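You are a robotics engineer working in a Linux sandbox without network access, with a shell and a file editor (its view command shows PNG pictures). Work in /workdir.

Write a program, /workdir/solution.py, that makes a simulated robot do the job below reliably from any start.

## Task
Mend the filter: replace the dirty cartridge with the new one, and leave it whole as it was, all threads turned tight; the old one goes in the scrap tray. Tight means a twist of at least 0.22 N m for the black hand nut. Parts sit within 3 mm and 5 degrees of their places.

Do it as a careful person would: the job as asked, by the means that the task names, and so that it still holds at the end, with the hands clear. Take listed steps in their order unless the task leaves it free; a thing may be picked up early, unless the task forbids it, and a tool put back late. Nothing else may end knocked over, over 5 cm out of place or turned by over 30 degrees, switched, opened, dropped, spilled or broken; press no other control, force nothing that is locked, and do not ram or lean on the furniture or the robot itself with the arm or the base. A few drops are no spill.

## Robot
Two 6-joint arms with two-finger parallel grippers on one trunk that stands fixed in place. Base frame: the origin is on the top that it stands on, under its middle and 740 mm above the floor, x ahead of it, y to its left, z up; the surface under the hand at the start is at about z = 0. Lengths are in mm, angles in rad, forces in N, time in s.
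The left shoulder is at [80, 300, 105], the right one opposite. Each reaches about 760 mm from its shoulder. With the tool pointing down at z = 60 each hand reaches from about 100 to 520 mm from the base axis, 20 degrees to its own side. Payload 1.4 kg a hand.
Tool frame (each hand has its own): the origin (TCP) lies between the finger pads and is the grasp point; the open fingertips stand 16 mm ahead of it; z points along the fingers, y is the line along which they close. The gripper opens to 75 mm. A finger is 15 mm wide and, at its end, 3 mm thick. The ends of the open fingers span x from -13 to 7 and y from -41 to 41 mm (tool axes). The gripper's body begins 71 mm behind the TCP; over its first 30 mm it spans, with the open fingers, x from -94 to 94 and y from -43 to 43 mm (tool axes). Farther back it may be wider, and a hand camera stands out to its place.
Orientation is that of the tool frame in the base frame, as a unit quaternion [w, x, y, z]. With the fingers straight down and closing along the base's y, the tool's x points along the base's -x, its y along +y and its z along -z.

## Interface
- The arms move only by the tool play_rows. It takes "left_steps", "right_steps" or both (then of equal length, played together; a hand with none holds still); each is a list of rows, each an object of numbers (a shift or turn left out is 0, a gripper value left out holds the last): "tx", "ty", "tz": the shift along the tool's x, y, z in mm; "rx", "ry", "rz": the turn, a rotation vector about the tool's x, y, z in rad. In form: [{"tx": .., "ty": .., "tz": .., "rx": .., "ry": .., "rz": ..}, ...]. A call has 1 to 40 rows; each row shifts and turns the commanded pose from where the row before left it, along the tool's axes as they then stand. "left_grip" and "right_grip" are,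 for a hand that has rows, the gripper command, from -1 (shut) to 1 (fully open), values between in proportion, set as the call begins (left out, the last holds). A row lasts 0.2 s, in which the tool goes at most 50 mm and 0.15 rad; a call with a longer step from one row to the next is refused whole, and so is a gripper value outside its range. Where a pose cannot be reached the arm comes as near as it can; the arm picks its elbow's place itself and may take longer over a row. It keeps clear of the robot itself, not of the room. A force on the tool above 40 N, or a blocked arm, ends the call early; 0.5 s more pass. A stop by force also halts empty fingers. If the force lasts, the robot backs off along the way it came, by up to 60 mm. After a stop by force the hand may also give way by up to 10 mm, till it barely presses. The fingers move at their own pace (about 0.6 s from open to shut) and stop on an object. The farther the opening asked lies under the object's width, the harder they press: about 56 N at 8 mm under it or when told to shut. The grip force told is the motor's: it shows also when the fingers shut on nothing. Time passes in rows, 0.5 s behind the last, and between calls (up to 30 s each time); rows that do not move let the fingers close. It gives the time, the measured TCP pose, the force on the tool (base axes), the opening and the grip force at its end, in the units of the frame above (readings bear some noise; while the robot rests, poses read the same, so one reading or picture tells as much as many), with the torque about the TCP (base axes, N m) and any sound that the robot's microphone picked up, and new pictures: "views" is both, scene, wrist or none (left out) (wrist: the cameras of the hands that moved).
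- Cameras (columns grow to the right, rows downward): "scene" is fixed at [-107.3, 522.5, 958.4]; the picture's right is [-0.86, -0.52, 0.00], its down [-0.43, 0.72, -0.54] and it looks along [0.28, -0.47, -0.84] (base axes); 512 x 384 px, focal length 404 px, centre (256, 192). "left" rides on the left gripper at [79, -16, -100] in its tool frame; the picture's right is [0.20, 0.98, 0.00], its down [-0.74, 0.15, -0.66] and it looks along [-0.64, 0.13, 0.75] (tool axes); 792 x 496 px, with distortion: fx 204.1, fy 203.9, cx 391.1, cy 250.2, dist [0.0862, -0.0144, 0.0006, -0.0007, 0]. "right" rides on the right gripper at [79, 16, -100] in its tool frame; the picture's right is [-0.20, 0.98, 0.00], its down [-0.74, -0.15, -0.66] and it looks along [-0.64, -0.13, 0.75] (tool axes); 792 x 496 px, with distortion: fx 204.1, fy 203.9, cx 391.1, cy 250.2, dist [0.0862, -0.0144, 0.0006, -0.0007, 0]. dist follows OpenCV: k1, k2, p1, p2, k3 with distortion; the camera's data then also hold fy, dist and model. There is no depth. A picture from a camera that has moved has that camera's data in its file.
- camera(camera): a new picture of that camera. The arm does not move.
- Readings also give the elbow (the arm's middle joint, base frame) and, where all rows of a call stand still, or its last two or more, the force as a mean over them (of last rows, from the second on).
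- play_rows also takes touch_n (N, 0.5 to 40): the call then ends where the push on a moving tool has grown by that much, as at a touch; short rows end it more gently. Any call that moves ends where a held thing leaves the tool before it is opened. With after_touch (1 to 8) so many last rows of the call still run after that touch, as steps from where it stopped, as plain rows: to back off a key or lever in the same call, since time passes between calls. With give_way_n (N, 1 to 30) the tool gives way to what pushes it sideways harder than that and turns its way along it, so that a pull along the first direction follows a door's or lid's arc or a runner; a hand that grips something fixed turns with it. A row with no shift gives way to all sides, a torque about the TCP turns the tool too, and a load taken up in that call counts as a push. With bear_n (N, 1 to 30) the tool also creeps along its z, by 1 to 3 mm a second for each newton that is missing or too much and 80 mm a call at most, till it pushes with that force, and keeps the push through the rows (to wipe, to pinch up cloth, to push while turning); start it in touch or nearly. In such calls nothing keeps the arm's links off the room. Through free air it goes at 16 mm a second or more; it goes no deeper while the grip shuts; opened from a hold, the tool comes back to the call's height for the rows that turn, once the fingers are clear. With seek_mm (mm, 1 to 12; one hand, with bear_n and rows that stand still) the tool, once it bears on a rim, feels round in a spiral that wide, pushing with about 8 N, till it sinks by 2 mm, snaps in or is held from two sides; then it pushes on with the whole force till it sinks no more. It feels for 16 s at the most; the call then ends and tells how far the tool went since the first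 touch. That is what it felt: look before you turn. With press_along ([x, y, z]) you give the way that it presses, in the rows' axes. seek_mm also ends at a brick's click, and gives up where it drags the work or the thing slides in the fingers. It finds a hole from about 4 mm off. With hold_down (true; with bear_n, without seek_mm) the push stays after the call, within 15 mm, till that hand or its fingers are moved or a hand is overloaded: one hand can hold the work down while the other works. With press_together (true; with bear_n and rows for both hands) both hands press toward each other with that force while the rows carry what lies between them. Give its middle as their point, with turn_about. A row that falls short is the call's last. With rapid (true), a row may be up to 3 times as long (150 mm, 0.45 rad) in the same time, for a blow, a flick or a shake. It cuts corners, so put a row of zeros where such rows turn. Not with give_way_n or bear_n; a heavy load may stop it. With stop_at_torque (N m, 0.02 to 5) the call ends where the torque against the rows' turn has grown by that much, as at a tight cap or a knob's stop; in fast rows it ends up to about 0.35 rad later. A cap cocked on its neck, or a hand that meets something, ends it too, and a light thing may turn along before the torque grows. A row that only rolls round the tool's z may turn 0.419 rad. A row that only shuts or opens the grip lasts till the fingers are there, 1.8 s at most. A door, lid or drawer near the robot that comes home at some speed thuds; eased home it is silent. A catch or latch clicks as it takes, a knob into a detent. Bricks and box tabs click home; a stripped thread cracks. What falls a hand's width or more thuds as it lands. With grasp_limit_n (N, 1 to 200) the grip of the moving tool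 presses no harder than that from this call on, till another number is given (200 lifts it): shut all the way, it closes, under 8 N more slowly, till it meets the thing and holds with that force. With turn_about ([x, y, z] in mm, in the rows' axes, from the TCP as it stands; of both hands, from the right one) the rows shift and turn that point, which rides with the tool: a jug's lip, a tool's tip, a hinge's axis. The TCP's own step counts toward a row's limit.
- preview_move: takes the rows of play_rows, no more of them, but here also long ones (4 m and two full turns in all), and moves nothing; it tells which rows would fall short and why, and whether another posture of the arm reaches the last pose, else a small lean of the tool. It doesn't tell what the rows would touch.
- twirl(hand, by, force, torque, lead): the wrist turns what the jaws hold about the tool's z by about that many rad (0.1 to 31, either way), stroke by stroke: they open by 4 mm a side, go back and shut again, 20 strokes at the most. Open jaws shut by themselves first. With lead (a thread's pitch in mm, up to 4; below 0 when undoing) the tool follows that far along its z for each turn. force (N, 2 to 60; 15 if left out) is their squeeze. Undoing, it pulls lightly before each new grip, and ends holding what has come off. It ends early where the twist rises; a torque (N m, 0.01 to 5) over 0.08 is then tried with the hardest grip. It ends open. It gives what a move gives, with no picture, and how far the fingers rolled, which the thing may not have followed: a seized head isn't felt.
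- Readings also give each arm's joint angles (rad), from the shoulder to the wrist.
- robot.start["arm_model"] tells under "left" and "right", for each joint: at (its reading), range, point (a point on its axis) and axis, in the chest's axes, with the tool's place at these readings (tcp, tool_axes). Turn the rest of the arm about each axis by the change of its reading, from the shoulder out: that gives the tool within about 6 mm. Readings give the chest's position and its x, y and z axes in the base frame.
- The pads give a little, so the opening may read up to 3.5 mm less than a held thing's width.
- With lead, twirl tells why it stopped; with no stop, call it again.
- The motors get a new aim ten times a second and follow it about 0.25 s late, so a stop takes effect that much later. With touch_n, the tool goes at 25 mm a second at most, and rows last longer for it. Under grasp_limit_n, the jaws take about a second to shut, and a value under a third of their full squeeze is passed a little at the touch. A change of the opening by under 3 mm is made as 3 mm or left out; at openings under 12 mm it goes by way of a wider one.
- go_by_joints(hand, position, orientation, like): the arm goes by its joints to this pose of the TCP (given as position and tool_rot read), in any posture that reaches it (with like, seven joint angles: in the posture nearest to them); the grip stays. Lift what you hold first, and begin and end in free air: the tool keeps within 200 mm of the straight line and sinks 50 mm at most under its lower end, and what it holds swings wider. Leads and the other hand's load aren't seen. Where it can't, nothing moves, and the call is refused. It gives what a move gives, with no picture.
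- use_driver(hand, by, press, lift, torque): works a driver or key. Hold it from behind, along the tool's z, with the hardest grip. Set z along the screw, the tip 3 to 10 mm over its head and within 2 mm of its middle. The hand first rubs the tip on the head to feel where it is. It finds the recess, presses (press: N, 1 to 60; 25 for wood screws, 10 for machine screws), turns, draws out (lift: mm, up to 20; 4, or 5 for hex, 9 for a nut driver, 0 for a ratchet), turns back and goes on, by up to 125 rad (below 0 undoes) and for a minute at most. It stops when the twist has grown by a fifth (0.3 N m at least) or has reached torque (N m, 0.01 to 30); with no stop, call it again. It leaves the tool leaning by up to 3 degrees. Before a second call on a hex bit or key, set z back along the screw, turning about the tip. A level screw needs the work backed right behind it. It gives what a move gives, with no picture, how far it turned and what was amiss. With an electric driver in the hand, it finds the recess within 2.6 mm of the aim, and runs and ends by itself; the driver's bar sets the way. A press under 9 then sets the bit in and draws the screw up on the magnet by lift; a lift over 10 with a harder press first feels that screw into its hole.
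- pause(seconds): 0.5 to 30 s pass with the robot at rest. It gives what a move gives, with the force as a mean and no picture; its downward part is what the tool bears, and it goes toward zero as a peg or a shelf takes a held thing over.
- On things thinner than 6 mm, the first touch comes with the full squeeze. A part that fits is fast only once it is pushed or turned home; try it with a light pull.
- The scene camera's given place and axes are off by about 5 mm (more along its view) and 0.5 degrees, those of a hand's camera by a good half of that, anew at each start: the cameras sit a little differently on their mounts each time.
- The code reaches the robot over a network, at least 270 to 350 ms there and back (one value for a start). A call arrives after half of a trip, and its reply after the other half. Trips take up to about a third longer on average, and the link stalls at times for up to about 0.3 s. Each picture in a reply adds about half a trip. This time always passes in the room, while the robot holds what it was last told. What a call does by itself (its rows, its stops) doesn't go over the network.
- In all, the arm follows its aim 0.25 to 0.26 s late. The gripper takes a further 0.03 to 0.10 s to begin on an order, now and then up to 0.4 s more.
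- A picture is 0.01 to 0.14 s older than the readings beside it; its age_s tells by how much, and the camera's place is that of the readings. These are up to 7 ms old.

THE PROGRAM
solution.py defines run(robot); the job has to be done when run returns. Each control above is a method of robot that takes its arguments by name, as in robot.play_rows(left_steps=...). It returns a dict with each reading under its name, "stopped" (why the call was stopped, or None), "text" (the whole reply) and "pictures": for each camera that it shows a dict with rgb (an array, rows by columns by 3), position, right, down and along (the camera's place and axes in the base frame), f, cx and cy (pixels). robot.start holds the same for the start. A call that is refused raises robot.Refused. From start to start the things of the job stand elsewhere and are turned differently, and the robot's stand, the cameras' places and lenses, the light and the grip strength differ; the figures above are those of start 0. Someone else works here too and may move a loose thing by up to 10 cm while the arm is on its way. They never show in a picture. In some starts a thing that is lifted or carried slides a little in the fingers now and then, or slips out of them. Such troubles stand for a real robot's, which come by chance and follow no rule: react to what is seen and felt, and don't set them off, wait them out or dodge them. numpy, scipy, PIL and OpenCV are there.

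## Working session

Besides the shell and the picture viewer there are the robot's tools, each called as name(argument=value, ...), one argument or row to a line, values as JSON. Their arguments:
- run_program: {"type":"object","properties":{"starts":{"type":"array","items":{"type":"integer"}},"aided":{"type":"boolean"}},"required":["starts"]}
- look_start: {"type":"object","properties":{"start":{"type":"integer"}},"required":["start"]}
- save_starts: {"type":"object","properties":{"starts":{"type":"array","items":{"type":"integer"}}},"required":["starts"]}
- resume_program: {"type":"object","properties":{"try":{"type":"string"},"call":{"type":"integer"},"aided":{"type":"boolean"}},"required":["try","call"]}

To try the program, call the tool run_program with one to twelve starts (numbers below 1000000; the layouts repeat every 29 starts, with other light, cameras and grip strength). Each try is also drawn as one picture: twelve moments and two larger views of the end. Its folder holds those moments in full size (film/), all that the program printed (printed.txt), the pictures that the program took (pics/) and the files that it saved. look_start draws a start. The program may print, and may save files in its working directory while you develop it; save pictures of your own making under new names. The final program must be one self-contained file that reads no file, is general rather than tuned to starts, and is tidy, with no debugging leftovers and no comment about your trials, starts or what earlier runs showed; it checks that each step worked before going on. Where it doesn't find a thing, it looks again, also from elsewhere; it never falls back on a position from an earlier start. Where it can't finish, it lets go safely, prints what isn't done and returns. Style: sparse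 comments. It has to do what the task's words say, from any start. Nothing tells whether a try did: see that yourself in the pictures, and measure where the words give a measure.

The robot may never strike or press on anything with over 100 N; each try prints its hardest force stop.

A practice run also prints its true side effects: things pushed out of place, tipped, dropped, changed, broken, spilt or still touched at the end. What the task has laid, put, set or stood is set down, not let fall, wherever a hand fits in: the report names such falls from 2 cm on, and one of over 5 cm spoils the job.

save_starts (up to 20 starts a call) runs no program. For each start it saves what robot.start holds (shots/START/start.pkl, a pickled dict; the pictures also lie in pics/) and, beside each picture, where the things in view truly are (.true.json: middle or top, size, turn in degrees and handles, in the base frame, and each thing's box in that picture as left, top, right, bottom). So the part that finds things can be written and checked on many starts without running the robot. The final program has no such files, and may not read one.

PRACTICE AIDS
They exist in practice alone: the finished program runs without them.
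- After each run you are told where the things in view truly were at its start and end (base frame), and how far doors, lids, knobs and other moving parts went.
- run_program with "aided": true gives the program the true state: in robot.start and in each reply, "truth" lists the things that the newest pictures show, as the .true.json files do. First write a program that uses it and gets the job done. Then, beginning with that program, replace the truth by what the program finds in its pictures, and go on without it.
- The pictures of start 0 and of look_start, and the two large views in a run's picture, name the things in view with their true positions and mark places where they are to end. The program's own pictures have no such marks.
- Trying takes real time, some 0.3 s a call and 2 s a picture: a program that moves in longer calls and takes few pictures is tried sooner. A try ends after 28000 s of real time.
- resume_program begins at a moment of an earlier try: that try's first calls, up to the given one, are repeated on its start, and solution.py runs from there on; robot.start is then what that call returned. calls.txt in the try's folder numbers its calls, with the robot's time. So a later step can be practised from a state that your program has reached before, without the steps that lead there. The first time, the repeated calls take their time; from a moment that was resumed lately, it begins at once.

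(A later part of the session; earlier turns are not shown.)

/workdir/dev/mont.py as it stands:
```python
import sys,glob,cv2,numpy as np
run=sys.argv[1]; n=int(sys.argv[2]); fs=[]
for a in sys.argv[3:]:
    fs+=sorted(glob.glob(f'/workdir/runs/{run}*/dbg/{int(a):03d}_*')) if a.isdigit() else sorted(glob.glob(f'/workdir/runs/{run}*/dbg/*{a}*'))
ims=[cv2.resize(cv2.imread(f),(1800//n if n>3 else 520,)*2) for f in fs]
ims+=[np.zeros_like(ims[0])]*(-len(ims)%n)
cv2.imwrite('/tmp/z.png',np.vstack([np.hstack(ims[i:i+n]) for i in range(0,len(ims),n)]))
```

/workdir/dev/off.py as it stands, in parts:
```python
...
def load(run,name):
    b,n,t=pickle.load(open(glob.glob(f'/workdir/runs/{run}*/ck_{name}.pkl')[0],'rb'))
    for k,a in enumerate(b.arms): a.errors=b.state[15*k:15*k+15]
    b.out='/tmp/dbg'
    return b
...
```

View /workdir/start0/pics/000_scene.png

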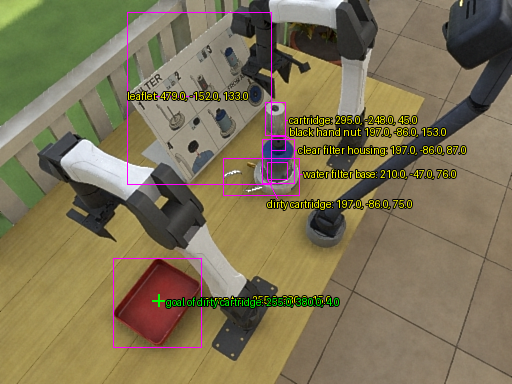

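```bash
cd /workdir; sed -n 164,316p runs/016_start8/printed.txt | cut -c1-230; tail -20 runs/016_start8/printed.txt | cut -c1-300
```

```text
==== STEP take off the housing call 139
take housing left [244.   3.  30.] tilt 35.0 turn 0.0 merit 39 spout 127
140 t382 l 16 {'grip': 1.0} p [241.5   7.4 202.5] h0.01 F [-1.7  1.3 -1.5] M [0.03 0.01 0.02] w 74.2 0.0 
141   see filter n 133 match 0.90 med 0.41 surprise 2 at [245.2   2.7   0.3] tilt [0.  0.1] truth [240.0, 6.0, 87.0] 30.0 0 
142 t386 l 11 {'touch_n': 10} p [241.9   9.3 151.8] h-0.00 F [ 0.4 -2.3  1.2] M [ 0.04  0.03 -0.01] w 74.2 0.1 
143 t388 l 2  p [242.4   7.7 150. ] h-0.00 F [ 1.  -0.9  1.3] M [0.02 0.02 0.03] w 74.2 0.1 
144   see filter n 187 match 0.90 med 0.30 surprise 4 at [244.2   1.9   0.3] tilt [-0.   0.2] truth [240.0, 6.0, 87.0] 30.0 0 
145 t390 l 2  p [241.1   6.9 149.6] h-0.00 F [ 1.  -1.   1.4] M [0.02 0.   0.  ] w 74.2 0.1 
146 t393 l 2 {'grasp_limit_n': 45, 'grip': -1.0} p [241.3   5.9 149.2] h-0.00 F [ 1.4 -2.1  1.9] M [0.14 0.02 0.01] w 40.6 39.7 
147 t394 l 4  p [240.5   6.3 167.1] h-0.00 F [-1.5  1.8 -5.5] M [-0.05 -0.05 -0.04] w 40.6 39.7 
hold 0.85 0.84 [ 0.  0.  0. -0. -0.  0.]
148   see housing n 108 match 1.00 med 0.14 surprise 0 at [243.6   2.5  49.1] tilt [-0.3  0.4] truth [239.0, 7.0, 105.0] 48.0 0 
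149 t397 l 2  p [241.4   6.7 166.5] h-0.01 F [-1.3  2.4 -4.3] M [-0.08 -0.03  0.04] w 40.6 39.9 
150 t400 l 14  p [243.3   5.2 216.8] h-0.01 F [-0.7 -0.1  0.2] M [-0.02  0.01 -0.03] w 0.0 12.9 stopped in row 7 (left hand): the held thing left the tool; the commanded pose is now the measured one
151 t401 l 2  p [243.3   5.1 216.8] h-0.01 F [-0.2  0.1  0.5] M [-0.04 -0.03  0.  ] w 0.0 12.6 
Setback with the housing: the housing left the fingers
152 t403 l 2 {'grip': 1.0} p [243.2   5.  216.8] h-0.01 F [-0.1  0.6  0.6] M [0.04 0.01 0.01] w 74.9 0.1 
153 t404 l 1  p [243.2   5.  216.9] h-0.01 F [0.4 0.3 0.1] M [-0.01  0.02  0.  ] w 74.9 0.0 
154   see filter n 27 match 1.00 med 0.15 surprise 6 at [244.7   2.4  -1.1] tilt [-0. -0.] truth [239.0, 6.0, 87.0] 30.0 0 
154   see housing n 86 match 0.97 med 0.15 surprise 0 at [244.9   2.3  30.7] tilt [-0.3  0.1] truth [239.0, 6.0, 87.0] 30.0 0 
take housing left [245.   2.  31.] tilt 35.0 turn 0.0 merit 39 spout 127
155 t407 l 3 {'grip': 1.0} p [241.    7.9 200.1] h-0.00 F [ 0.6 -3.2  2.2] M [0.05 0.03 0.  ] w 74.9 0.1 
156   see filter n 135 match 0.92 med 0.18 surprise 3 at [244.1   2.3  -0.6] tilt [-0.1  0.1] truth [239.0, 6.0, 87.0] 30.0 0 
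157 t412 l 10 {'touch_n': 10} p [241.2   6.8 152.7] h0.00 F [ 1.8 -1.9  1.1] M [0.03 0.   0.02] w 74.9 0.0 
158 t413 l 2  p [241.4   6.1 151.8] h0.00 F [-0.1 -0.7  1. ] M [ 0.04  0.02 -0.02] w 74.9 0.1 
159   see filter n 185 match 0.98 med 0.15 surprise 9 at [243.3   1.4  -0.9] tilt [-0.2  0.2] truth [239.0, 6.0, 87.0] 30.0 0 
160 t416 l 2  p [240.6   7.1 149.5] h0.00 F [ 1.6 -1.9  0.5] M [0.06 0.   0.04] w 74.9 0.1 
161 t417 l 2  p [240.    6.5 149.5] h0.00 F [-1.   1.7 -1.8] M [ 0.03  0.01 -0.04] w 74.9 0.0 
162 t419 l 2 {'grasp_limit_n': 45, 'grip': -1.0} p [240.2   5.7 150.1] h0.01 F [ 0.7 -0.4  0.2] M [0.02 0.02 0.03] w 41.0 41.4 
163 t421 l 4  p [240.    6.1 168.2] h0.01 F [-0.7  2.  -3.8] M [-0.04 -0.04 -0.01] w 41.0 41.0 
hold 0.86 0.86 [ 0. -0.  0.  0. -0.  0.]
164   see housing n 108 match 1.00 med 0.13 surprise 0 at [242.6   3.3  49.6] tilt [-0.1 -0.1] truth [239.0, 7.0, 105.0] 48.0 0 
165 t424 l 2  p [240.3   6.4 167.9] h0.01 F [-0.9  0.3 -1.3] M [-0.03  0.01  0.  ] w 41.0 41.3 
166 t428 l 14  p [240.9   5.7 285. ] h0.00 F [-1.8  3.  -5.7] M [-0.04 -0.01 -0.04] w 41.0 41.0 
spot [130. 551.   0.] 295.4314646381763 45.0
hold 0.82 0.82 [ 0.22 -0.19 -0.66  0.    0.    0.  ]
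167   see housing n 107 match 0.99 med 0.20 surprise 0 at [243.1   3.4 166.4] tilt [ 0.2 -0.5] truth [237.0, 6.0, 222.0] 164.0 1 
168 t433 l 15 {'touch_n': 8} p [296.3  50.  283.6] h0.01 F [ 2.3 -2.7  1.4] M [ 0.01  0.04 -0.02] w 41.0 41.6 
169 t442 l 40  p [131.2 540.6 277.5] h0.02 F [ 0.9  0.  -4.2] M [ 0.04  0.   -0.02] w 41.0 41.4 
170 t445 l 7  p [131.8 538.  169.5] h0.02 F [-0.7  2.4  0.3] M [-0.03  0.04 -0.03] w 41.0 40.9 
171 t446 l 5 {'touch_n': 10} p [129.1 546.  148.6] h0.01 F [0.7 0.2 0.1] M [-0.07 -0.03  0.  ] w 41.0 41.1 
hold 0.81 0.81 [ 0.5  -0.47 -0.71  0.    0.   -0.  ]
172   see housing n 108 match 0.97 med 0.16 surprise 0 at [132.1 548.3  29.5] tilt [-0.5  0.5] truth [138.0, 552.0, 85.0] 25.0 3 
173 t449 l 2 {'touch_n': 10} p [128.3 546.3 139.3] h0.01 F [-0.5  0.7 -0.5] M [-0.07  0.01 -0.01] w 41.0 40.6 
174 t452 l 10 {'touch_n': 5} p [128.1 548.7 122.7] h0.00 F [ 0.   0.  -1.4] M [ 0.08 -0.03  0.01] w 41.0 40.9 stopped in row 8 (left hand): the force on the tool changed by as much as was asked; the commanded pose now li
175 t453 l 2  p [128.1 548.6 122.7] h0.00 F [ 0.5  0.4 -3.2] M [ 0.09 -0.03  0.05] w 41.0 41.5 
176 t454 l 4 {'touch_n': 5} p [127.7 548.5 122.5] h0.00 F [ 0.2 -2.1 -2.5] M [ 0.05  0.   -0.03] w 41.0 40.8 stopped in row 2 (left hand): the force on the tool changed by as much as was asked; the commanded pose now li
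177 t456 l 2  p [127.7 548.5 122.7] h-0.00 F [-0.5 -2.1 -3.9] M [ 0.08 -0.03 -0.03] w 41.0 41.9 
178 t457 l 2 {'grip': 1.0} p [127.7 548.3 122.8] h-0.00 F [ 1.  -0.8 -1.4] M [ 0.04  0.01 -0.01] w 74.9 0.0 
179 t459 l 5  p [127.6 549.  167. ] h0.00 F [ 0.1 -2.1 -2.3] M [0.08 0.01 0.01] w 74.9 0.1 
180   see housing n 112 match 0.85 med 0.45 surprise 12 at [129.8 549.4   1.5] tilt [ 0.7 -0.2] truth [137.0, 553.0, 57.0] 0.0 0 
==== STEP put the dirty cartridge in the tray call 180
take dirty cartridge left [243.   1.  29.] tilt 40.0 turn 0.75 merit 33 spout 127
181 t470 l 40 {'grip': 1.0} p [233.7   0.3 199.3] h0.77 F [-0.5  2.6 -1.3] M [ 0.02  0.04 -0.04] w 74.9 0.0 
182   see filter n 128 match 0.95 med 0.19 surprise 2 at [243.9   2.2   0.4] tilt [ 0.1 -0.1] truth [137.0, 553.0, 57.0] 0.0 0 
183 t473 l 4  p [238.5   6.1 142.5] h0.75 F [ 1.4 -2.8  1.6] M [-0.02  0.06 -0.03] w 74.9 0.0 
184   see filter n 190 match 0.95 med 0.14 surprise 7 at [244.3   2.4   1.1] tilt [ 0.1 -0.1] truth [137.0, 553.0, 57.0] 0.0 0 
185 t477 l 8 {'touch_n': 10} p [239.    3.5 107.6] h0.76 F [-0.2 -1.4  1.3] M [0.   0.03 0.03] w 74.9 0.0 
186 t478 l 2  p [237.4   3.6 104. ] h0.76 F [ 1.1 -0.4  1.5] M [0.05 0.02 0.01] w 74.9 0.0 
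187   see filter n 247 match 0.94 med 0.19 surprise 17 at [242.4   1.6   1.4] tilt [ 0.  -0.1] truth [137.0, 553.0, 57.0] 0.0 0 
188 t481 l 2  p [236.6   4.5 102.1] h0.76 F [ 1.1 -2.9  0.5] M [0.04 0.04 0.03] w 74.9 0.0 
189 t482 l 2  p [236.5   2.4 104.5] h0.76 F [ 0.2  2.9 -1.4] M [-0.01 -0.03 -0.06] w 74.9 0.1 
190 t483 l 2  p [236.9   2.9 103.7] h0.77 F [-1.1  1.  -0.2] M [ 0.01 -0.03 -0.04] w 74.9 0.1 
191 t486 l 2 {'grasp_limit_n': 25, 'grip': -1.0} p [236.3   3.  102.8] h0.77 F [ 0.9  0.1 -0.2] M [-0.02  0.   -0.01] w 55.7 23.5 
192 t487 l 4  p [235.5   4.8 119.8] h0.76 F [ 1.6  0.  -2.9] M [-0.05 -0.01  0.01] w 55.7 22.8 
hold 0.77 0.77 [ 0. -0.  0.  0. -0. -0.]
193   see dirty cartridge n 107 match 0.86 med 0.13 surprise 0 at [241.    3.7  49.1] tilt [ 1.1 -0.7] truth [238.0, 8.0, 92.0] 46.0 1 
194 t490 l 2  p [234.8   4.6 121.3] h0.76 F [ 0.2 -2.5 -1. ] M [0.04 0.02 0.03] w 55.7 23.0 
195 t494 l 14  p [232.7   3.4 240.3] h0.77 F [ 0.1  2.8 -4.8] M [-0.04  0.01 -0.07] w 55.7 23.2 
hold 0.85 0.85 [ 0.62 -0.1  -0.68 -0.   -0.02 -0.  ]
196   see dirty cartridge n 119 match 0.97 med 0.13 surprise 0 at [239.8   0.8 169.2] tilt [-0.3  0.6] truth [234.0, 5.0, 212.0] 167.0 1 
197 t500 l 13 {'touch_n': 8} p [283.3  36.4 240. ] h0.76 F [-0.8  3.3 -4.3] M [-0.04 -0.01 -0.01] w 55.7 23.5 
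198 t509 l 40  p [243.6 380.3 205.1] h0.53 F [1.6 0.9 0.9] M [-0.03  0.1  -0.06] w 55.7 22.7 
199 t510 l 2  p [244.  381.2 173.4] h0.53 F [ 2.1 -0.8  0.6] M [-0.03  0.05  0.01] w 55.7 23.0 
hold 0.8 0.79 [ 0.5  -0.04 -0.72 -0.   -0.01 -0.  ]
200   see dirty cartridge n 113 match 0.92 med 0.11 surprise 0 at [247.6 385.3 102.4] tilt [0.4 0.8] truth [248.0, 386.0, 148.0] 102.0 2 
201 t516 l 14  p [207.3 370.2 194.7] h0.00 F [-0.4 -1.1  0.8] M [-0.03  0.06  0.08] w 55.7 22.8 
tray [252. 387.] [155. 185.]
203 t521 l 14  p [248.7 380.2 173.6] h0.51 F [0.9 0.4 1.9] M [-0.04  0.09 -0.03] w 55.7 22.9 
hold 0.8 0.8 [ 0.69 -0.09 -0.76 -0.   -0.02  0.  ]
204   see dirty cartridge n 114 match 0.93 med 0.10 surprise 0 at [252.8 384.8 102.5] tilt [ 0.  -0.1] truth [253.0, 385.0, 148.0] 102.0 2 
tray [255. 412.] [147. 158.]
205 t525 l 5  p [251.3 408.1 126.7] h0.42 F [-1.  -2.  -0.6] M [0.01 0.02 0.05] w 55.7 23.1 
206 t526 l 5 {'touch_n': 10} p [252.6 406.9 104.1] h0.42 F [ 0.2 -1.2  0.4] M [-0.05  0.08  0.01] w 55.7 23.6 
hold 0.64 0.63 [ 0.63 -0.09 -0.65 -0.   -0.01  0.  ]
207   see dirty cartridge n 112 match 0.84 med 0.19 surprise 0 at [256.9 413.   32.3] tilt [-0.3 -1.4] truth [259.0, 412.0, 79.0] 33.0 2 
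208 t530 l 2 {'touch_n': 10} p [251.4 406.8  96.2] h0.42 F [-0.5  0.7  1.4] M [-0.05  0.06 -0.02] w 55.7 23.2 
209 t532 l 10 {'touch_n': 5} p [252.  408.3  75.3] h0.42 F [ 0.2 -0.2 -2. ] M [ 0.08 -0.03  0.  ] w 55.7 22.5 stopped in row 9 (left hand): the force on the tool changed by as much as was asked; the commanded pose now li
210 t534 l 2  p [251.9 408.3  75.3] h0.42 F [ 0.4  0.7 -1.6] M [ 0.03 -0.07  0.  ] w 55.7 23.0 
211 t535 l 3 {'touch_n': 5} p [251.8 408.1  75.2] h0.42 F [ 0.4  0.7 -0.5] M [ 0.08 -0.05  0.  ] w 55.7 22.9 stopped in row 3 (left hand): the force on the tool changed by as much as was asked; the commanded pose now li
212 t536 l 2  p [251.1 407.8  75.1] h0.41 F [-1.5  0.7 -3. ] M [ 0.02 -0.06 -0.02] w 55.7 23.5 
213 t538 l 2 {'grip': 1.0} p [251.1 408.1  75. ] h0.41 F [ 0.8 -1.   0.5] M [ 0.03 -0.01 -0.02] w 74.6 0.1 
214 t540 l 5  p [251.7 407.4 119.6] h0.41 F [-0.8  0.6 -1.5] M [-0.03 -0.04 -0.02] w 74.6 0.0 
215   see dirty cartridge n 145 match 0.69 med 0.52 surprise 22 at [255.  410.5   2.2] tilt [ 0.9 -0.5] truth [259.0, 411.0, 49.0] 4.0 0 
==== STEP fit the new cartridge call 215
216 t545 l 10  p [248.2 415.9 215.2] h0.01 F [-0.5 -1.3 -1.8] M [ 0.04 -0.03  0.04] w 74.6 0.0 
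take new cartridge right [ 275. -339.   -1.] tilt 30.0 turn 0.25 merit 38 spout 127
217 t548 r 10 {'grip': 1.0} p [ 272.1 -338.8  200.5] h0.24 F [-1.1  1.3 -1. ] M [ 0.01  0.05 -0.04] w 74.9 0.1 
218   see new cartridge n 104 match 0.75 med 0.33 surprise 14 at [ 274.8 -345.3   -1.8] tilt [0.2 0.7] truth [277.0, -336.0, 45.0] 0.0 0 
219 t551 r 6  p [ 269.8 -345.2  110.5] h0.29 F [ 2.2 -1.2  1.9] M [-0.01  0.08 -0.01] w 74.9 0.1 
220   see new cartridge n 175 match 0.66 med 0.52 surprise 10 at [ 276.1 -343.6   -2. ] tilt [0.2 0.6] truth [277.0, -336.0, 45.0] 0.0 0 
221 t555 r 8 {'touch_n': 10} p [ 271.3 -345.1   74. ] h0.29 F [0.7 0.  1. ] M [-0.02  0.04  0.  ] w 74.9 0.1 
222 t556 r 2  p [ 271.4 -344.2   71.1] h0.29 F [ 0.  -1.6  0.3] M [0.02 0.01 0.02] w 74.9 0.0 
223   see new cartridge n 202 match 0.72 med 0.55 surprise 6 at [ 276.5 -343.2   -1.8] tilt [0.4 0.3] truth [277.0, -336.0, 45.0] 0.0 0 
224 t559 r 2  p [ 272.  -343.8   69.8] h0.27 F [-0.7 -1.3 -0.2] M [ 0.01 -0.01  0.06] w 74.9 0.0 
225 t562 r 2 {'grasp_limit_n': 25, 'grip': -1.0} p [ 272.1 -343.7   69.5] h0.27 F [ 1.7 -0.6  0.4] M [ 0.03 -0.01  0.02] w 55.0 22.1 
226 t563 r 4  p [ 271.9 -343.5   88.3] h0.27 F [-0.3 -0.1 -3.5] M [ 0.04 -0.05  0.01] w 55.0 22.0 
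hold 0.84 0.81 [-1.   -0.06  1.73 -0.   -0.   -0.  ]
227   see new cartridge n 151 match 0.85 med 0.32 surprise 0 at [ 276.5 -344.5   18. ] tilt [0.3 1. ] truth [277.0, -337.0, 64.0] 19.0 0 
228 t568 r 35  p [ 272.2 -343.7  188.6] h0.27 F [ 1.1  0.2 -0.5] M [0.02 0.01 0.01] w 39.4 0.0 stopped in row 6 (right hand): the held thing left the tool; the commanded pose is now the measured one
229 t569 r 2  p [ 272.2 -343.9  188.6] h0.26 F [-0.6  1.1 -0.3] M [-0.01 -0.01 -0.01] w 11.2 0.0 
Setback with the new cartridge: the new cartridge left the fingers
230 t571 r 2 {'grip': 1.0} p [ 272.2 -343.9  188.6] h0.26 F [-0.8  0.2 -1. ] M [ 0.   -0.02  0.01] w 74.6 0.0 
231 t572 r 2  p [ 273.5 -342.9  200.3] h0.26 F [-1.4 -1.  -3.5] M [-0.01 -0.01  0.02] w 74.6 0.0 
232 t574 r 8  p [ 222.4 -368.4  199.2] h-0.00 F [-0.6 -1.2  0. ] M [0.   0.01 0.04] w 74.6 0.1 
search new cartridge 0.42 [ 366. -379.    0.]
234 t579 r 6  p [ 304.9 -405.9  199.8] h0.01 F [-1.2  0.6 -2.5] M [0.   0.06 0.01] w 74.6 0.1 
search new cartridge 0.39 [ 333. -368.    0.]
236 t585 r 15  p [ 225.8 -231.   199.6] h0.00 F [0.2 0.4 2.2] M [ 0.03 -0.01  0.03] w 74.6 0.0 
search new cartridge 0.31 [ 324. -359.    0.]
238 t589 r 6  p [ 304.6 -196.4  200. ] h-0.01 F [-1.8 -0.5 -1.9] M [-0.02  0.02 -0.07] w 74.6 0.1 
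search new cartridge 0.35 [ 552. -166.    0.]
240 t596 r 22  p [ 144.1 -458.3  199.4] h-0.02 F [ 1.4 -0.4  1.1] M [-0.05  0.   -0.01] w 74.6 0.1 
search new cartridge 0.27 [ 254. -672.    0.]
242 t601 r 6  p [ 181.1 -536.7  199.1] h0.00 F [-0.8  2.2 -2. ] M [0.01 0.05 0.  ] w 74.6 0.0 
search new cartridge 0.31 [ 276. -723.    0.]
244 t610 r 30  p [ 141.7 -143.2  200.5] h0.01 F [0.8 0.4 0.3] M [0.03 0.   0.04] w 74.6 0.0 
search new cartridge 0.39 [224. -36.   0.]
246 t614 r 6  p [180.4 -62.3 199.7] h-0.00 F [ 0.1 -2.6 -2.4] M [0.   0.03 0.02] w 74.6 0.0 
search new cartridge 0.38 [240. -33.   0.]
248 t622 r 24  p [ 247.8 -414.8  215. ] h-0.01 F [-1.3  0.3 -1.5] M [-0.02 -0.03 -0.02] w 74.6 0.1 
249 t628 l 24  p [183.6  59.4 200.2] h-0.01 F [ 0.  -0.8  0.1] M [ 0.   -0.01 -0.04] w 74.6 0.0 
search new cartridge 0.38 [210.  36.   0.]
251 t632 l 6  p [140.3 142.2 199.2] h-0.00 F [ 1.4 -0.6  1.2] M [ 0.    0.01 -0.04] w 74.6 0.1 
search new cartridge 0.46 [221.  36.   0.]
252   see new cartridge n 23 match 0.25 med 1.38 surprise 13 at [217.8  29.6  -5.1] tilt [0.2 0.1] truth [356.0, -365.0, 29.0] -4.0 90 FAIL
253 t638 l 13  p [306.5 198.  199.6] h-0.00 F [-1.8  1.2 -0.5] M [0.02 0.04 0.01] w 74.6 0.0 
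search new cartridge 0.3 [246.  43.   0.]
255 t642 l 6  p [224.8 231.2 200.4] h-0.00 F [ 0.1 -1.3  1.8] M [-0.01  0.    0.05] w 74.6 0.0 
search new cartridge 0.38 [207.  68.   0.]
257 t648 l 15  p [220.6 369.  201.1] h-0.01 F [ 1.1 -1.1 -1.2] M [ 0.01 -0.03  0.01] w 74.6 0.1 
search new cartridge 0.46 [153. 574.   0.]
258   see new cartridge n 24 match 0.50 med 0.90 surprise 0 at [150.6 570.3   0.4] tilt [-0.  -0.1] truth [356.0, -365.0, 29.0] -4.0 90 FAIL
259 t653 l 6  p [305.7 401.7 197.9] h-0.00 F [-3.  -0.8 -2.3] M [-0.06 -0.01 -0.02] w 74.6 0.0 
search new cartridge 0.22 [156. 500.   0.]
261 t658 l 13  p [142.2 459.1 201.6] h0.01 F [1.  1.2 1.6] M [0.05 0.02 0.01] w 74.6 0.0 
search new cartridge 0.58 [143. 552.   0.]
262   see new cartridge n 1 match 0.00 med 0.00 surprise 0 at [142.8 551.8   0. ] tilt [0. 0.] truth [356.0, -365.0, 29.0] -4.0 90 FAIL
263 t663 l 6  p [180.5 539.3 197.5] h0.00 F [-0.8 -2.7 -3. ] M [-0.02  0.    0.05] w 74.6 0.0 
search new cartridge 0.69 [147. 561.   0.]
264   see new cartridge n 1 match 0.00 med 0.00 surprise 0 at [146.8 561.5   0. ] tilt [0. 0.] truth [356.0, -365.0, 29.0] -4.0 90 FAIL
Gave up, as the new cartridge was not found. Not done: fit the new cartridge, put the housing back, tighten the nut.
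265 t666 l 2 {'grip': 1.0} p [180.5 539.4 197.7] h0.00 F [ 0.  -1.7 -2.4] M [0.01 0.02 0.  ] w 74.6 0.1 
search new cartridge 0.46 [221.  36.   0.]
252   see new cartridge n 23 match 0.25 med 1.38 surprise 13 at [217.8  29.6  -5.1] tilt [0.2 0.1] truth [356.0, -365.0, 29.0] -4.0 90 FAIL
253 t638 l 13  p [306.5 198.  199.6] h-0.00 F [-1.8  1.2 -0.5] M [0.02 0.04 0.01] w 74.6 0.0 
search new cartridge 0.3 [246.  43.   0.]
255 t642 l 6  p [224.8 231.2 200.4] h-0.00 F [ 0.1 -1.3  1.8] M [-0.01  0.    0.05] w 74.6 0.0 
search new cartridge 0.38 [207.  68.   0.]
257 t648 l 15  p [220.6 369.  201.1] h-0.01 F [ 1.1 -1.1 -1.2] M [ 0.01 -0.03  0.01] w 74.6 0.1 
search new cartridge 0.46 [153. 574.   0.]
258   see new cartridge n 24 match 0.50 med 0.90 surprise 0 at [150.6 570.3   0.4] tilt [-0.  -0.1] truth [356.0, -365.0, 29.0] -4.0 90 FAIL
259 t653 l 6  p [305.7 401.7 197.9] h-0.00 F [-3.  -0.8 -2.3] M [-0.06 -0.01 -0.02] w 74.6 0.0 
search new cartridge 0.22 [156. 500.   0.]
261 t658 l 13  p [142.2 459.1 201.6] h0.01 F [1.  1.2 1.6] M [0.05 0.02 0.01] w 74.6 0.0 
search new cartridge 0.58 [143. 552.   0.]
262   see new cartridge n 1 match 0.00 med 0.00 surprise 0 at [142.8 551.8   0. ] tilt [0. 0.] truth [356.0, -365.0, 29.0] -4.0 90 FAIL
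263 t663 l 6  p [180.5 539.3 197.5] h0.00 F [-0.8 -2.7 -3. ] M [-0.02  0.    0.05] w 74.6 0.0 
search new cartridge 0.69 [147. 561.   0.]
264   see new cartridge n 1 match 0.00 med 0.00 surprise 0 at [146.8 561.5   0. ] tilt [0. 0.] truth [356.0, -365.0, 29.0] -4.0 90 FAIL
Gave up, as the new cartridge was not found. Not done: fit the new cartridge, put the housing back, tighten the nut.
265 t666 l 2 {'grip': 1.0} p [180.5 539.4 197.7] h0.00 F [ 0.  -1.7 -2.4] M [0.01 0.02 0.  ] w 74.6 0.1 
266 t670 l 12  p [248.8 414.5 216. ] h0.00 F [-1.8  0.8 -2.3] M [ 0.04 -0.01 -0.02] w 74.6 0.1 
```

```bash
cd /workdir; sed -n 259,292p runs/016_start15/printed.txt | cut -c1-230; sed -n 339,362p runs/016_start15/printed.txt | cut -c1-230; sed -n 436,456p runs/016_start15/printed.txt | cut -c1-230; sed -n 255,275p runs/016_start6/printed.txt | cut -c1-230; grep -n -B6 -A6 "left the fingers" runs/015*/printed.txt | cut -c1-260
```

```text
take housing left [ 79. 559.   1.] tilt 35.0 turn 0.0 merit 39 spout 50
214 t564 l 17 {'grip': 1.0} p [ 79.3 551.9 200.5] h-0.00 F [ 0.  -1.6 -1.4] M [-0.04  0.02 -0.01] w 74.9 0.1 
215   see housing n 101 match 0.94 med 0.27 surprise 6 at [ 79.6 559.    1.1] tilt [ 0.5 -0.1] truth [86.0, 560.0, 57.0] 0.0 0 
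216 t566 l 3  p [ 79.5 554.4 159.9] h0.00 F [-0.2  2.4  1. ] M [-0.06 -0.01 -0.05] w 74.9 0.0 
217   see housing n 114 match 0.94 med 0.32 surprise 8 at [ 80.7 558.6   1. ] tilt [ 0.6 -0.1] truth [86.0, 560.0, 57.0] 0.0 0 
218 t570 l 8 {'touch_n': 10} p [ 79.8 553.4 122.8] h0.00 F [-0.4  1.7  1.6] M [-0.02 -0.03  0.02] w 74.9 0.1 
219 t572 l 2  p [ 80.1 552.8 120.5] h0.00 F [-0.6  1.3  1.1] M [-0.06  0.   -0.03] w 74.9 0.1 
220   see housing n 131 match 0.99 med 0.33 surprise 13 at [ 81.2 558.3   1. ] tilt [ 0.8 -0.1] truth [86.0, 560.0, 57.0] 0.0 0 
221 t575 l 2 {'grasp_limit_n': 45, 'grip': -1.0} p [ 79.8 553.4 120.6] h0.01 F [ 0.  -0.4 -0.1] M [-0.01  0.01  0.  ] w 40.2 44.2 
222 t577 l 5  p [ 80.1 551.5 138.6] h0.01 F [-0.1 -1.2 -4.1] M [ 0.04 -0.04  0.01] w 40.2 44.8 
hold 0.79 0.79 [ 0.  0.  0. -0. -0.  0.]
223   see housing n 111 match 0.99 med 0.16 surprise 0 at [ 77.2 555.4  19.4] tilt [1.6 0.4] truth [84.0, 557.0, 75.0] 17.0 1 
224 t588 l 40  p [241.2 127.8 282.4] h-0.01 F [-0.6  1.5 -4.7] M [-0.03 -0.04 -0.03] w 39.8 42.5 
225 t590 l 8  p [190.9  86.4 281.6] h-0.01 F [-0.2  1.1 -4.3] M [0.   0.   0.04] w 39.8 42.5 
hold 0.21 0.83 [ 2.58 -0.8  -5.46 -0.   -0.03 -0.  ]
226   see housing n 114 match 0.98 med 0.19 surprise 0 at [190.   83.3 156.7] tilt [ 1.2 -0.6] truth [190.0, 87.0, 214.0] 156.0 1 
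Setback with the housing: it has slid in the fingers
227 t593 l 2  p [190.7  85.8 293.7] h-0.01 F [-1.1  1.1 -2.5] M [-0.01 -0.03 -0.03] w 39.8 42.2 
spot [ 78. 559.   0.] 291.52489145523697 45.0
228 t602 l 40  p [ 79.5 548.3 275.5] h0.01 F [-0.4  2.7  0.4] M [-0.06  0.03 -0.02] w 39.8 42.7 
229 t604 l 6  p [ 80.9 547.3 176.6] h0.01 F [-1.6  1.5 -0.1] M [-0.04  0.   -0.05] w 39.8 42.2 
230 t606 l 5 {'touch_n': 10} p [ 76.6 555.1 154.9] h0.00 F [0.5 1.9 0.2] M [-0.04  0.04  0.06] w 39.8 42.0 
hold 0.83 0.82 [ 0.16 -1.65  0.03 -0.01 -0.    0.  ]
231   see housing n 114 match 0.99 med 0.17 surprise 0 at [ 77.5 558.1  29.8] tilt [-0.5  0.6] truth [82.0, 560.0, 85.0] 27.0 2 
232 t608 l 2 {'touch_n': 10} p [ 78.4 555.6 145.5] h0.00 F [-0.2  0.8  0.1] M [-0.07  0.03 -0.04] w 39.8 41.9 
233 t611 l 12 {'touch_n': 5} p [ 78.2 557.4 127.5] h-0.01 F [-0.8 -2.  -2.9] M [ 0.14 -0.03 -0.04] w 39.8 41.8 stopped in row 9 (left hand): the force on the tool changed by as much as was asked; the commanded pose now li
234 t612 l 2  p [ 78.2 557.3 127.5] h-0.01 F [-0.2 -1.5 -2.7] M [ 0.12  0.01 -0.02] w 39.8 42.5 
235 t614 l 6 {'touch_n': 5} p [ 78.4 557.1 127.3] h-0.01 F [-0.3 -2.3 -0.8] M [ 0.04  0.04 -0.03] w 39.8 42.3 stopped in row 3 (left hand): the force on the tool changed by as much as was asked; the commanded pose now li
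236 t615 l 2  p [ 77.4 557.1 127.7] h-0.01 F [ 0.1 -1.2 -2. ] M [0.12 0.01 0.07] w 39.8 42.3 
237 t616 l 2 {'grip': 1.0} p [ 77.8 556.6 127.7] h-0.01 F [0.1 2.3 1.5] M [ 0.04 -0.01  0.02] w 74.9 0.0 
238 t618 l 5  p [ 78.5 556.6 171.6] h-0.00 F [ 0.1 -0.4 -2.2] M [ 0.03 -0.02  0.04] w 74.9 0.0 
239   see housing n 111 match 0.97 med 0.29 surprise 7 at [ 77.9 559.8   1.1] tilt [ 0.6 -0.1] truth [84.0, 561.0, 57.0] 0.0 0 
take housing left [ 78. 560.   1.] tilt 35.0 turn 0.0 merit 39 spout 50
240 t622 l 4 {'grip': 1.0} p [ 77.1 554.7 200.7] h0.00 F [0.9 1.7 0.8] M [-0.01  0.    0.02] w 74.9 0.3 
==== STEP tighten the nut call 276
take nut left [364. 239.  -2.] tilt 22.0 turn 0.0 merit 41 spout 50
277 t696 l 19 {'grip': 1.0} p [358.6 239.7 199.4] h-0.00 F [-2.1  0.3 -1.3] M [-0.02  0.01 -0.03] w 74.9 0.0 
278   see nut n 32 match 1.00 med 0.27 surprise 0 at [364.2 240.2  -1. ] tilt [ 0. -0.] truth [368.0, 241.0, 9.0] 0.0 0 
279 t700 l 8  p [360.1 241.6  60.8] h0.00 F [ 0.1 -0.5  1.9] M [0.04 0.03 0.06] w 74.9 0.2 
280   see nut n 54 match 0.96 med 0.22 surprise 3 at [363.2 238.5  -2.5] tilt [ 0.1 -0. ] truth [368.0, 241.0, 9.0] 0.0 0 
281 t704 l 9 {'touch_n': 10} p [361.  239.1  20.3] h0.00 F [-0.2  0.6  0.9] M [0.04 0.   0.01] w 74.9 0.1 
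282 t706 l 2  p [360.3 239.3  17.8] h-0.00 F [0.9 1.  1.7] M [0.02 0.03 0.01] w 74.9 0.0 
283   see nut n 65 match 0.98 med 0.22 surprise 5 at [361.9 237.3  -3. ] tilt [ 0.2 -0.1] truth [368.0, 241.0, 9.0] 0.0 0 
284 t708 l 2  p [357.9 238.1  16.1] h0.00 F [3.4 0.4 0.2] M [ 0.01  0.05 -0.02] w 74.9 0.0 
285 t710 l 2  p [358. 238.  16.] h0.00 F [-0.8  0.7 -1.3] M [-0.02 -0.01 -0.03] w 74.9 0.0 
286 t711 l 2  p [360.5 236.8  18.5] h0.01 F [-2.3  1.3 -1.5] M [ 0.02  0.01 -0.06] w 74.9 0.0 
287 t714 l 2 {'grasp_limit_n': 30, 'grip': -1.0} p [360.4 237.   18.3] h0.01 F [0.2 1.1 0.9] M [-0.02  0.01 -0.03] w 34.3 27.7 
288 t715 l 4  p [360.6 236.9  36.7] h0.01 F [ 0.6  0.  -1.1] M [ 0.   -0.02  0.  ] w 34.3 27.9 
hold 0.73 0.73 [ 2.56 -0.51 -1.09  0.    0.    0.  ]
289   see nut n 37 match 1.00 med 0.05 surprise 0 at [363.2 236.2  15.9] tilt [ 0.2 -0.5] truth [368.0, 239.0, 27.0] 18.0 0 
290 t725 l 39  p [168.1  65.2 190.2] h1.01 F [ 0.8  0.7 -0.8] M [0.01 0.01 0.01] w 34.3 27.7 
hold 0.58 0.58 [-3.12  1.    1.91  0.    0.06 -0.  ]
291   see nut n 37 match 1.00 med 0.07 surprise 0 at [170.6  64.2 168.9] tilt [-0.  -0.1] truth [172.0, 68.0, 177.0] 168.0 0 
292 t730 l 10 {'touch_n': 8} p [126.9  51.2 188.1] h1.01 F [-0.3  1.2 -0.8] M [-0.01 -0.02 -0.04] w 34.3 27.4 
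hold 0.38 0.56 [-1.79  0.69 -2.82  0.03  0.2  -0.  ]
293   see nut n 30 match 0.71 med 0.28 surprise 11 at [135.5  49.7 158.4] tilt [10.3 -4.3] truth [131.0, 55.0, 174.0] 165.0 1 
293   see filter n 163 match 0.89 med 0.38 surprise 3 at [127.6  49.4   0.6] tilt [ 0.2 -0. ] truth [129.0, 54.0, 87.0] 30.0 0 
294 t734 l 7  p [112.9  53.  195.8] h1.04 F [ 0.8  0.4 -1.8] M [ 0.02  0.03 -0.05] w 34.3 27.9 
348 t896 l 3  p [139.7  60.3 183.3] h-1.06 F [-0.9  1.2 -3.3] M [-0.04 -0.03  0.02] w 34.3 26.2 
thread 149.94152402353316 4.085345848212228
349 t897 l 1  p [140.6  60.1 186. ] h-1.06 F [-0.5  1.6 -1.6] M [ 0.02 -0.04 -0.01] w 34.3 26.4 
Setback with the nut: its thread does not catch
350 t898 l 2  p [140.2  60.9 197.2] h-1.06 F [-1.7  1.9 -2.1] M [-0.03 -0.05  0.  ] w 34.3 25.8 
spot [364. 238.   0.] 251.33842149525887 45.0
hold 0.52 0.68 [-10.64   1.23   8.68  -0.03  -0.2   -0.  ]
351   see nut n 38 match 0.95 med 0.11 surprise 1 at [136.3  56.1 176.8] tilt [4.2 8.3] truth [136.0, 61.0, 185.0] 174.0 8 
352 t903 l 12 {'touch_n': 8} p [171.6  65.5 191.1] h-1.02 F [-1.8  1.9 -1.2] M [-0.04  0.   -0.05] w 33.9 27.9 
353 t911 l 37  p [360.7 243.8  83.5] h-0.01 F [ 0.1 -1.   1.3] M [0.04 0.04 0.09] w 33.9 27.6 
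354 t914 l 7 {'touch_n': 10} p [362.6 238.9  56. ] h-0.00 F [ 2.   0.4 -0.3] M [ 0.01  0.03 -0.05] w 0.0 30.6 stopped in row 6 (left hand): the held thing left the tool; the commanded pose is now the measured one
355 t916 l 2  p [362.7 238.8  55.8] h-0.00 F [ 0.8  0.8 -0.3] M [ 0.   -0.02  0.  ] w 0.0 30.5 
Setback with the nut: the nut left the fingers
356 t917 l 2 {'grip': 1.0} p [362.6 238.8  55.8] h-0.00 F [ 0.4 -0.5 -0.5] M [-0.01  0.02  0.  ] w 74.9 0.1 
357 t922 l 19  p [362.2 239.  200.3] h-0.00 F [-1.9  1.7 -2.7] M [-0.01 -0.02 -0.03] w 74.9 0.1 
358 t924 l 6  p [309.  194.6 199.6] h0.00 F [-1.7  1.2 -2. ] M [-0.03  0.03 -0.05] w 74.9 0.0 
search nut 0.58 [363. 241.   0.]
359   see nut n 28 match 0.96 med 0.22 surprise 0 at [363.3 241.   -0.2] tilt [ 0. -0.] truth [367.0, 241.0, 9.0] 0.0 0 
take nut left [363. 241.  -0.] tilt 22.0 turn 0.0 merit 41 spout 51
360 t928 l 5 {'grip': 1.0} p [358.4 243.  198.7] h0.00 F [-3.2  0.1 -2.6] M [0.03 0.05 0.02] w 74.9 0.1 
361   see nut n 32 match 0.97 med 0.28 surprise 2 at [363.5 240.3  -1.9] tilt [0. 0.] truth [367.0, 241.0, 9.0] 0.0 0 
Setback with the dirty cartridge: the tray is not seen
215 t542 l 6  p [201.9 399.2 242.2] h0.00 F [-0.8 -0.1 -4. ] M [ 0.02 -0.03 -0.04] w 54.7 23.3 
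216 t545 l 11  p [197.6 402.8 179.2] h0.48 F [1.8 0.2 1.2] M [-0.01  0.07  0.03] w 54.7 23.4 
hold 0.79 0.78 [ 0.13  0.4   0.46 -0.02 -0.01  0.  ]
217   see dirty cartridge n 121 match 0.88 med 0.09 surprise 0 at [196.9 401.  104.6] tilt [0.1 0.4] truth [195.0, 396.0, 151.0] 105.0 2 
218 t550 l 13  p [200.  398.  200.8] h0.01 F [-0.3  0.8  1.1] M [ 0.01  0.09 -0.02] w 54.7 23.4 
Setback with the dirty cartridge: the tray is not seen
220 t554 l 6  p [201.  397.7 241.9] h0.02 F [-0.2 -0.4 -3.9] M [ 0.08 -0.07  0.  ] w 54.7 23.0 
Gave up, as there were too many setbacks with the dirty cartridge. Not done: put the dirty cartridge in the tray, fit the new cartridge, put the housing back, tighten the nut.
spot [300. 198.   0.] 274.761132297667 45.0
221 t558 l 27  p [301.3 200.5 243.8] h-0.01 F [-0.1  0.1 -1.7] M [ 0.   -0.05  0.03] w 42.9 0.1 stopped in row 20 (left hand): the held thing left the tool; the commanded pose is now the measured one heard: thud
222 t560 l 2  p [301.4 200.4 243.7] h-0.01 F [-1.  -0.3  0.2] M [0.05 0.   0.  ] w 18.9 0.0 
Setback in letting go: the dirty cartridge left the fingers
223 t561 l 2 {'grip': 1.0} p [301.4 200.6 243.7] h-0.01 F [ 0.3  1.  -0.3] M [-0.01  0.   -0.01] w 74.9 0.0 
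224 t565 l 16  p [248.2 416.1 214.9] h-0.00 F [-0.1  0.3 -1.4] M [ 0.04 -0.06  0.02] w 74.9 0.0 
runs/015_start1/printed.txt-230-202 t513 r 2  p [ 191.9 -374.    71.6] h-0.77 F [-2.2 -0.4 -1.2] M [ 0.07  0.04 -0.02] w 74.8 0.1 
runs/015_start1/printed.txt-231-203 t515 r 2 {'grasp_limit_n': 25, 'grip': -1.0} p [ 191.9 -376.1   72. ] h-0.76 F [1.  1.6 0.1] M [-0.03 -0.02 -0.01] w 55.4 23.8 
runs/015_start1/printed.txt-232-204 t517 r 4  p [ 192.3 -375.4   91.1] h-0.77 F [-1.7 -1.7 -2.6] M [-0.04 -0.02  0.01] w 55.4 23.0 
runs/015_start1/printed.txt-233-205   see new cartridge n 159 match 0.76 med 0.31 surprise 1 at [ 193.1 -377.9   20.2] tilt [0.5 0.7] truth [190.0, -374.0, 65.0] 20.0 0 
runs/015_start1/printed.txt-234-206 t520 r 37  p [ 192.7 -375.9  185.7] h-0.77 F [-0.2 -0.2 -2.5] M [-0.01 -0.05  0.  ] w 32.5 0.0 stopped in row 6 (right hand): the held thing left the tool; the commanded pose is now the measured one
runs/015_start1/printed.txt-235-207 t522 r 2  p [ 192.9 -375.8  186. ] h-0.77 F [-0.1 -0.1 -0.6] M [-0.01  0.04  0.03] w 1.3 0.1 
runs/015_start1/printed.txt:236:Setback with the new cartridge: the new cartridge left the fingers
runs/015_start1/printed.txt-237-208 t524 r 2 {'grip': 1.0} p [ 192.9 -375.8  186. ] h-0.77 F [-0.5 -0.1  0.6] M [ 0.02 -0.01  0.01] w 75.0 0.0 
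runs/015_start1/printed.txt-238-209 t525 r 2  p [ 193.  -376.5  196.6] h-0.77 F [-0.3  1.9 -1.9] M [ 0.01 -0.03 -0.01] w 75.0 0.0 
runs/015_start1/printed.txt-239-210 t529 r 12  p [ 222.8 -370.6  200.6] h-0.00 F [ 0.6 -1.1  0.5] M [-0.01 -0.01 -0.02] w 75.0 0.1 
runs/015_start1/printed.txt-240-search new cartridge 0.86 [ 168. -382.    0.]
runs/015_start1/printed.txt-241-211   see new cartridge n 91 match 0.99 med 0.20 surprise 4 at [ 167.  -382.1   -0.6] tilt [0.3 0.3] truth [163.0, -378.0, 45.0] 0.0 0 
runs/015_start1/printed.txt-242-take new cartridge right [ 167. -382.   -1.] tilt 25.0 turn -0.5 merit 30 spout 23
```

```bash
cd /workdir/dev; python -c "
import pickle,numpy as np,sol
np.set_printoptions(precision=2,suppress=True)
st=pickle.load(open('/workdir/shots/0/start.pkl','rb'))
a=sol.Arm(st,'left'); print(a.limits); print(a.points); print(a.axes); print(a.zero); print(a.tool)
"; cd /workdir; python dev/mont.py 016_start15 4 278 280 283 289 291 293 351 359; tail -5 runs/016_start6/calls.txt
```

```text
[[-2.58  3.02]
 [-1.54  2.06]
 [ 0.03  3.05]
 [-1.54  1.54]
 [ 0.03  3.11]
 [-2.06  2.06]]
[[ 60.  300.   64.1]
 [ 80.  299.9 105. ]
 [189.9 299.4 345.1]
 [441.5 298.2 363.1]
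 [481.4 298.  289.3]
 [442.1 298.1 253.8]]
[[ 0.    0.   -1.  ]
 [ 0.    1.    0.  ]
 [ 0.    1.    0.  ]
 [ 0.    1.    0.  ]
 [ 1.   -0.    0.01]
 [-0.01  0.    1.  ]]
[0.   0.43 1.31 1.4  1.57 0.01]
[[ -1.    -0.     0.01 398.8 ]
 [ -0.     1.    -0.   297.4 ]
 [ -0.01  -0.    -1.   122.5 ]
 [  0.     0.     0.     1.  ]]
220 553.6 s play_rows
221 558.3 s play_rows
222 559.5 s play_rows
223 561.1 s play_rows
224 565.1 s play_rows
```

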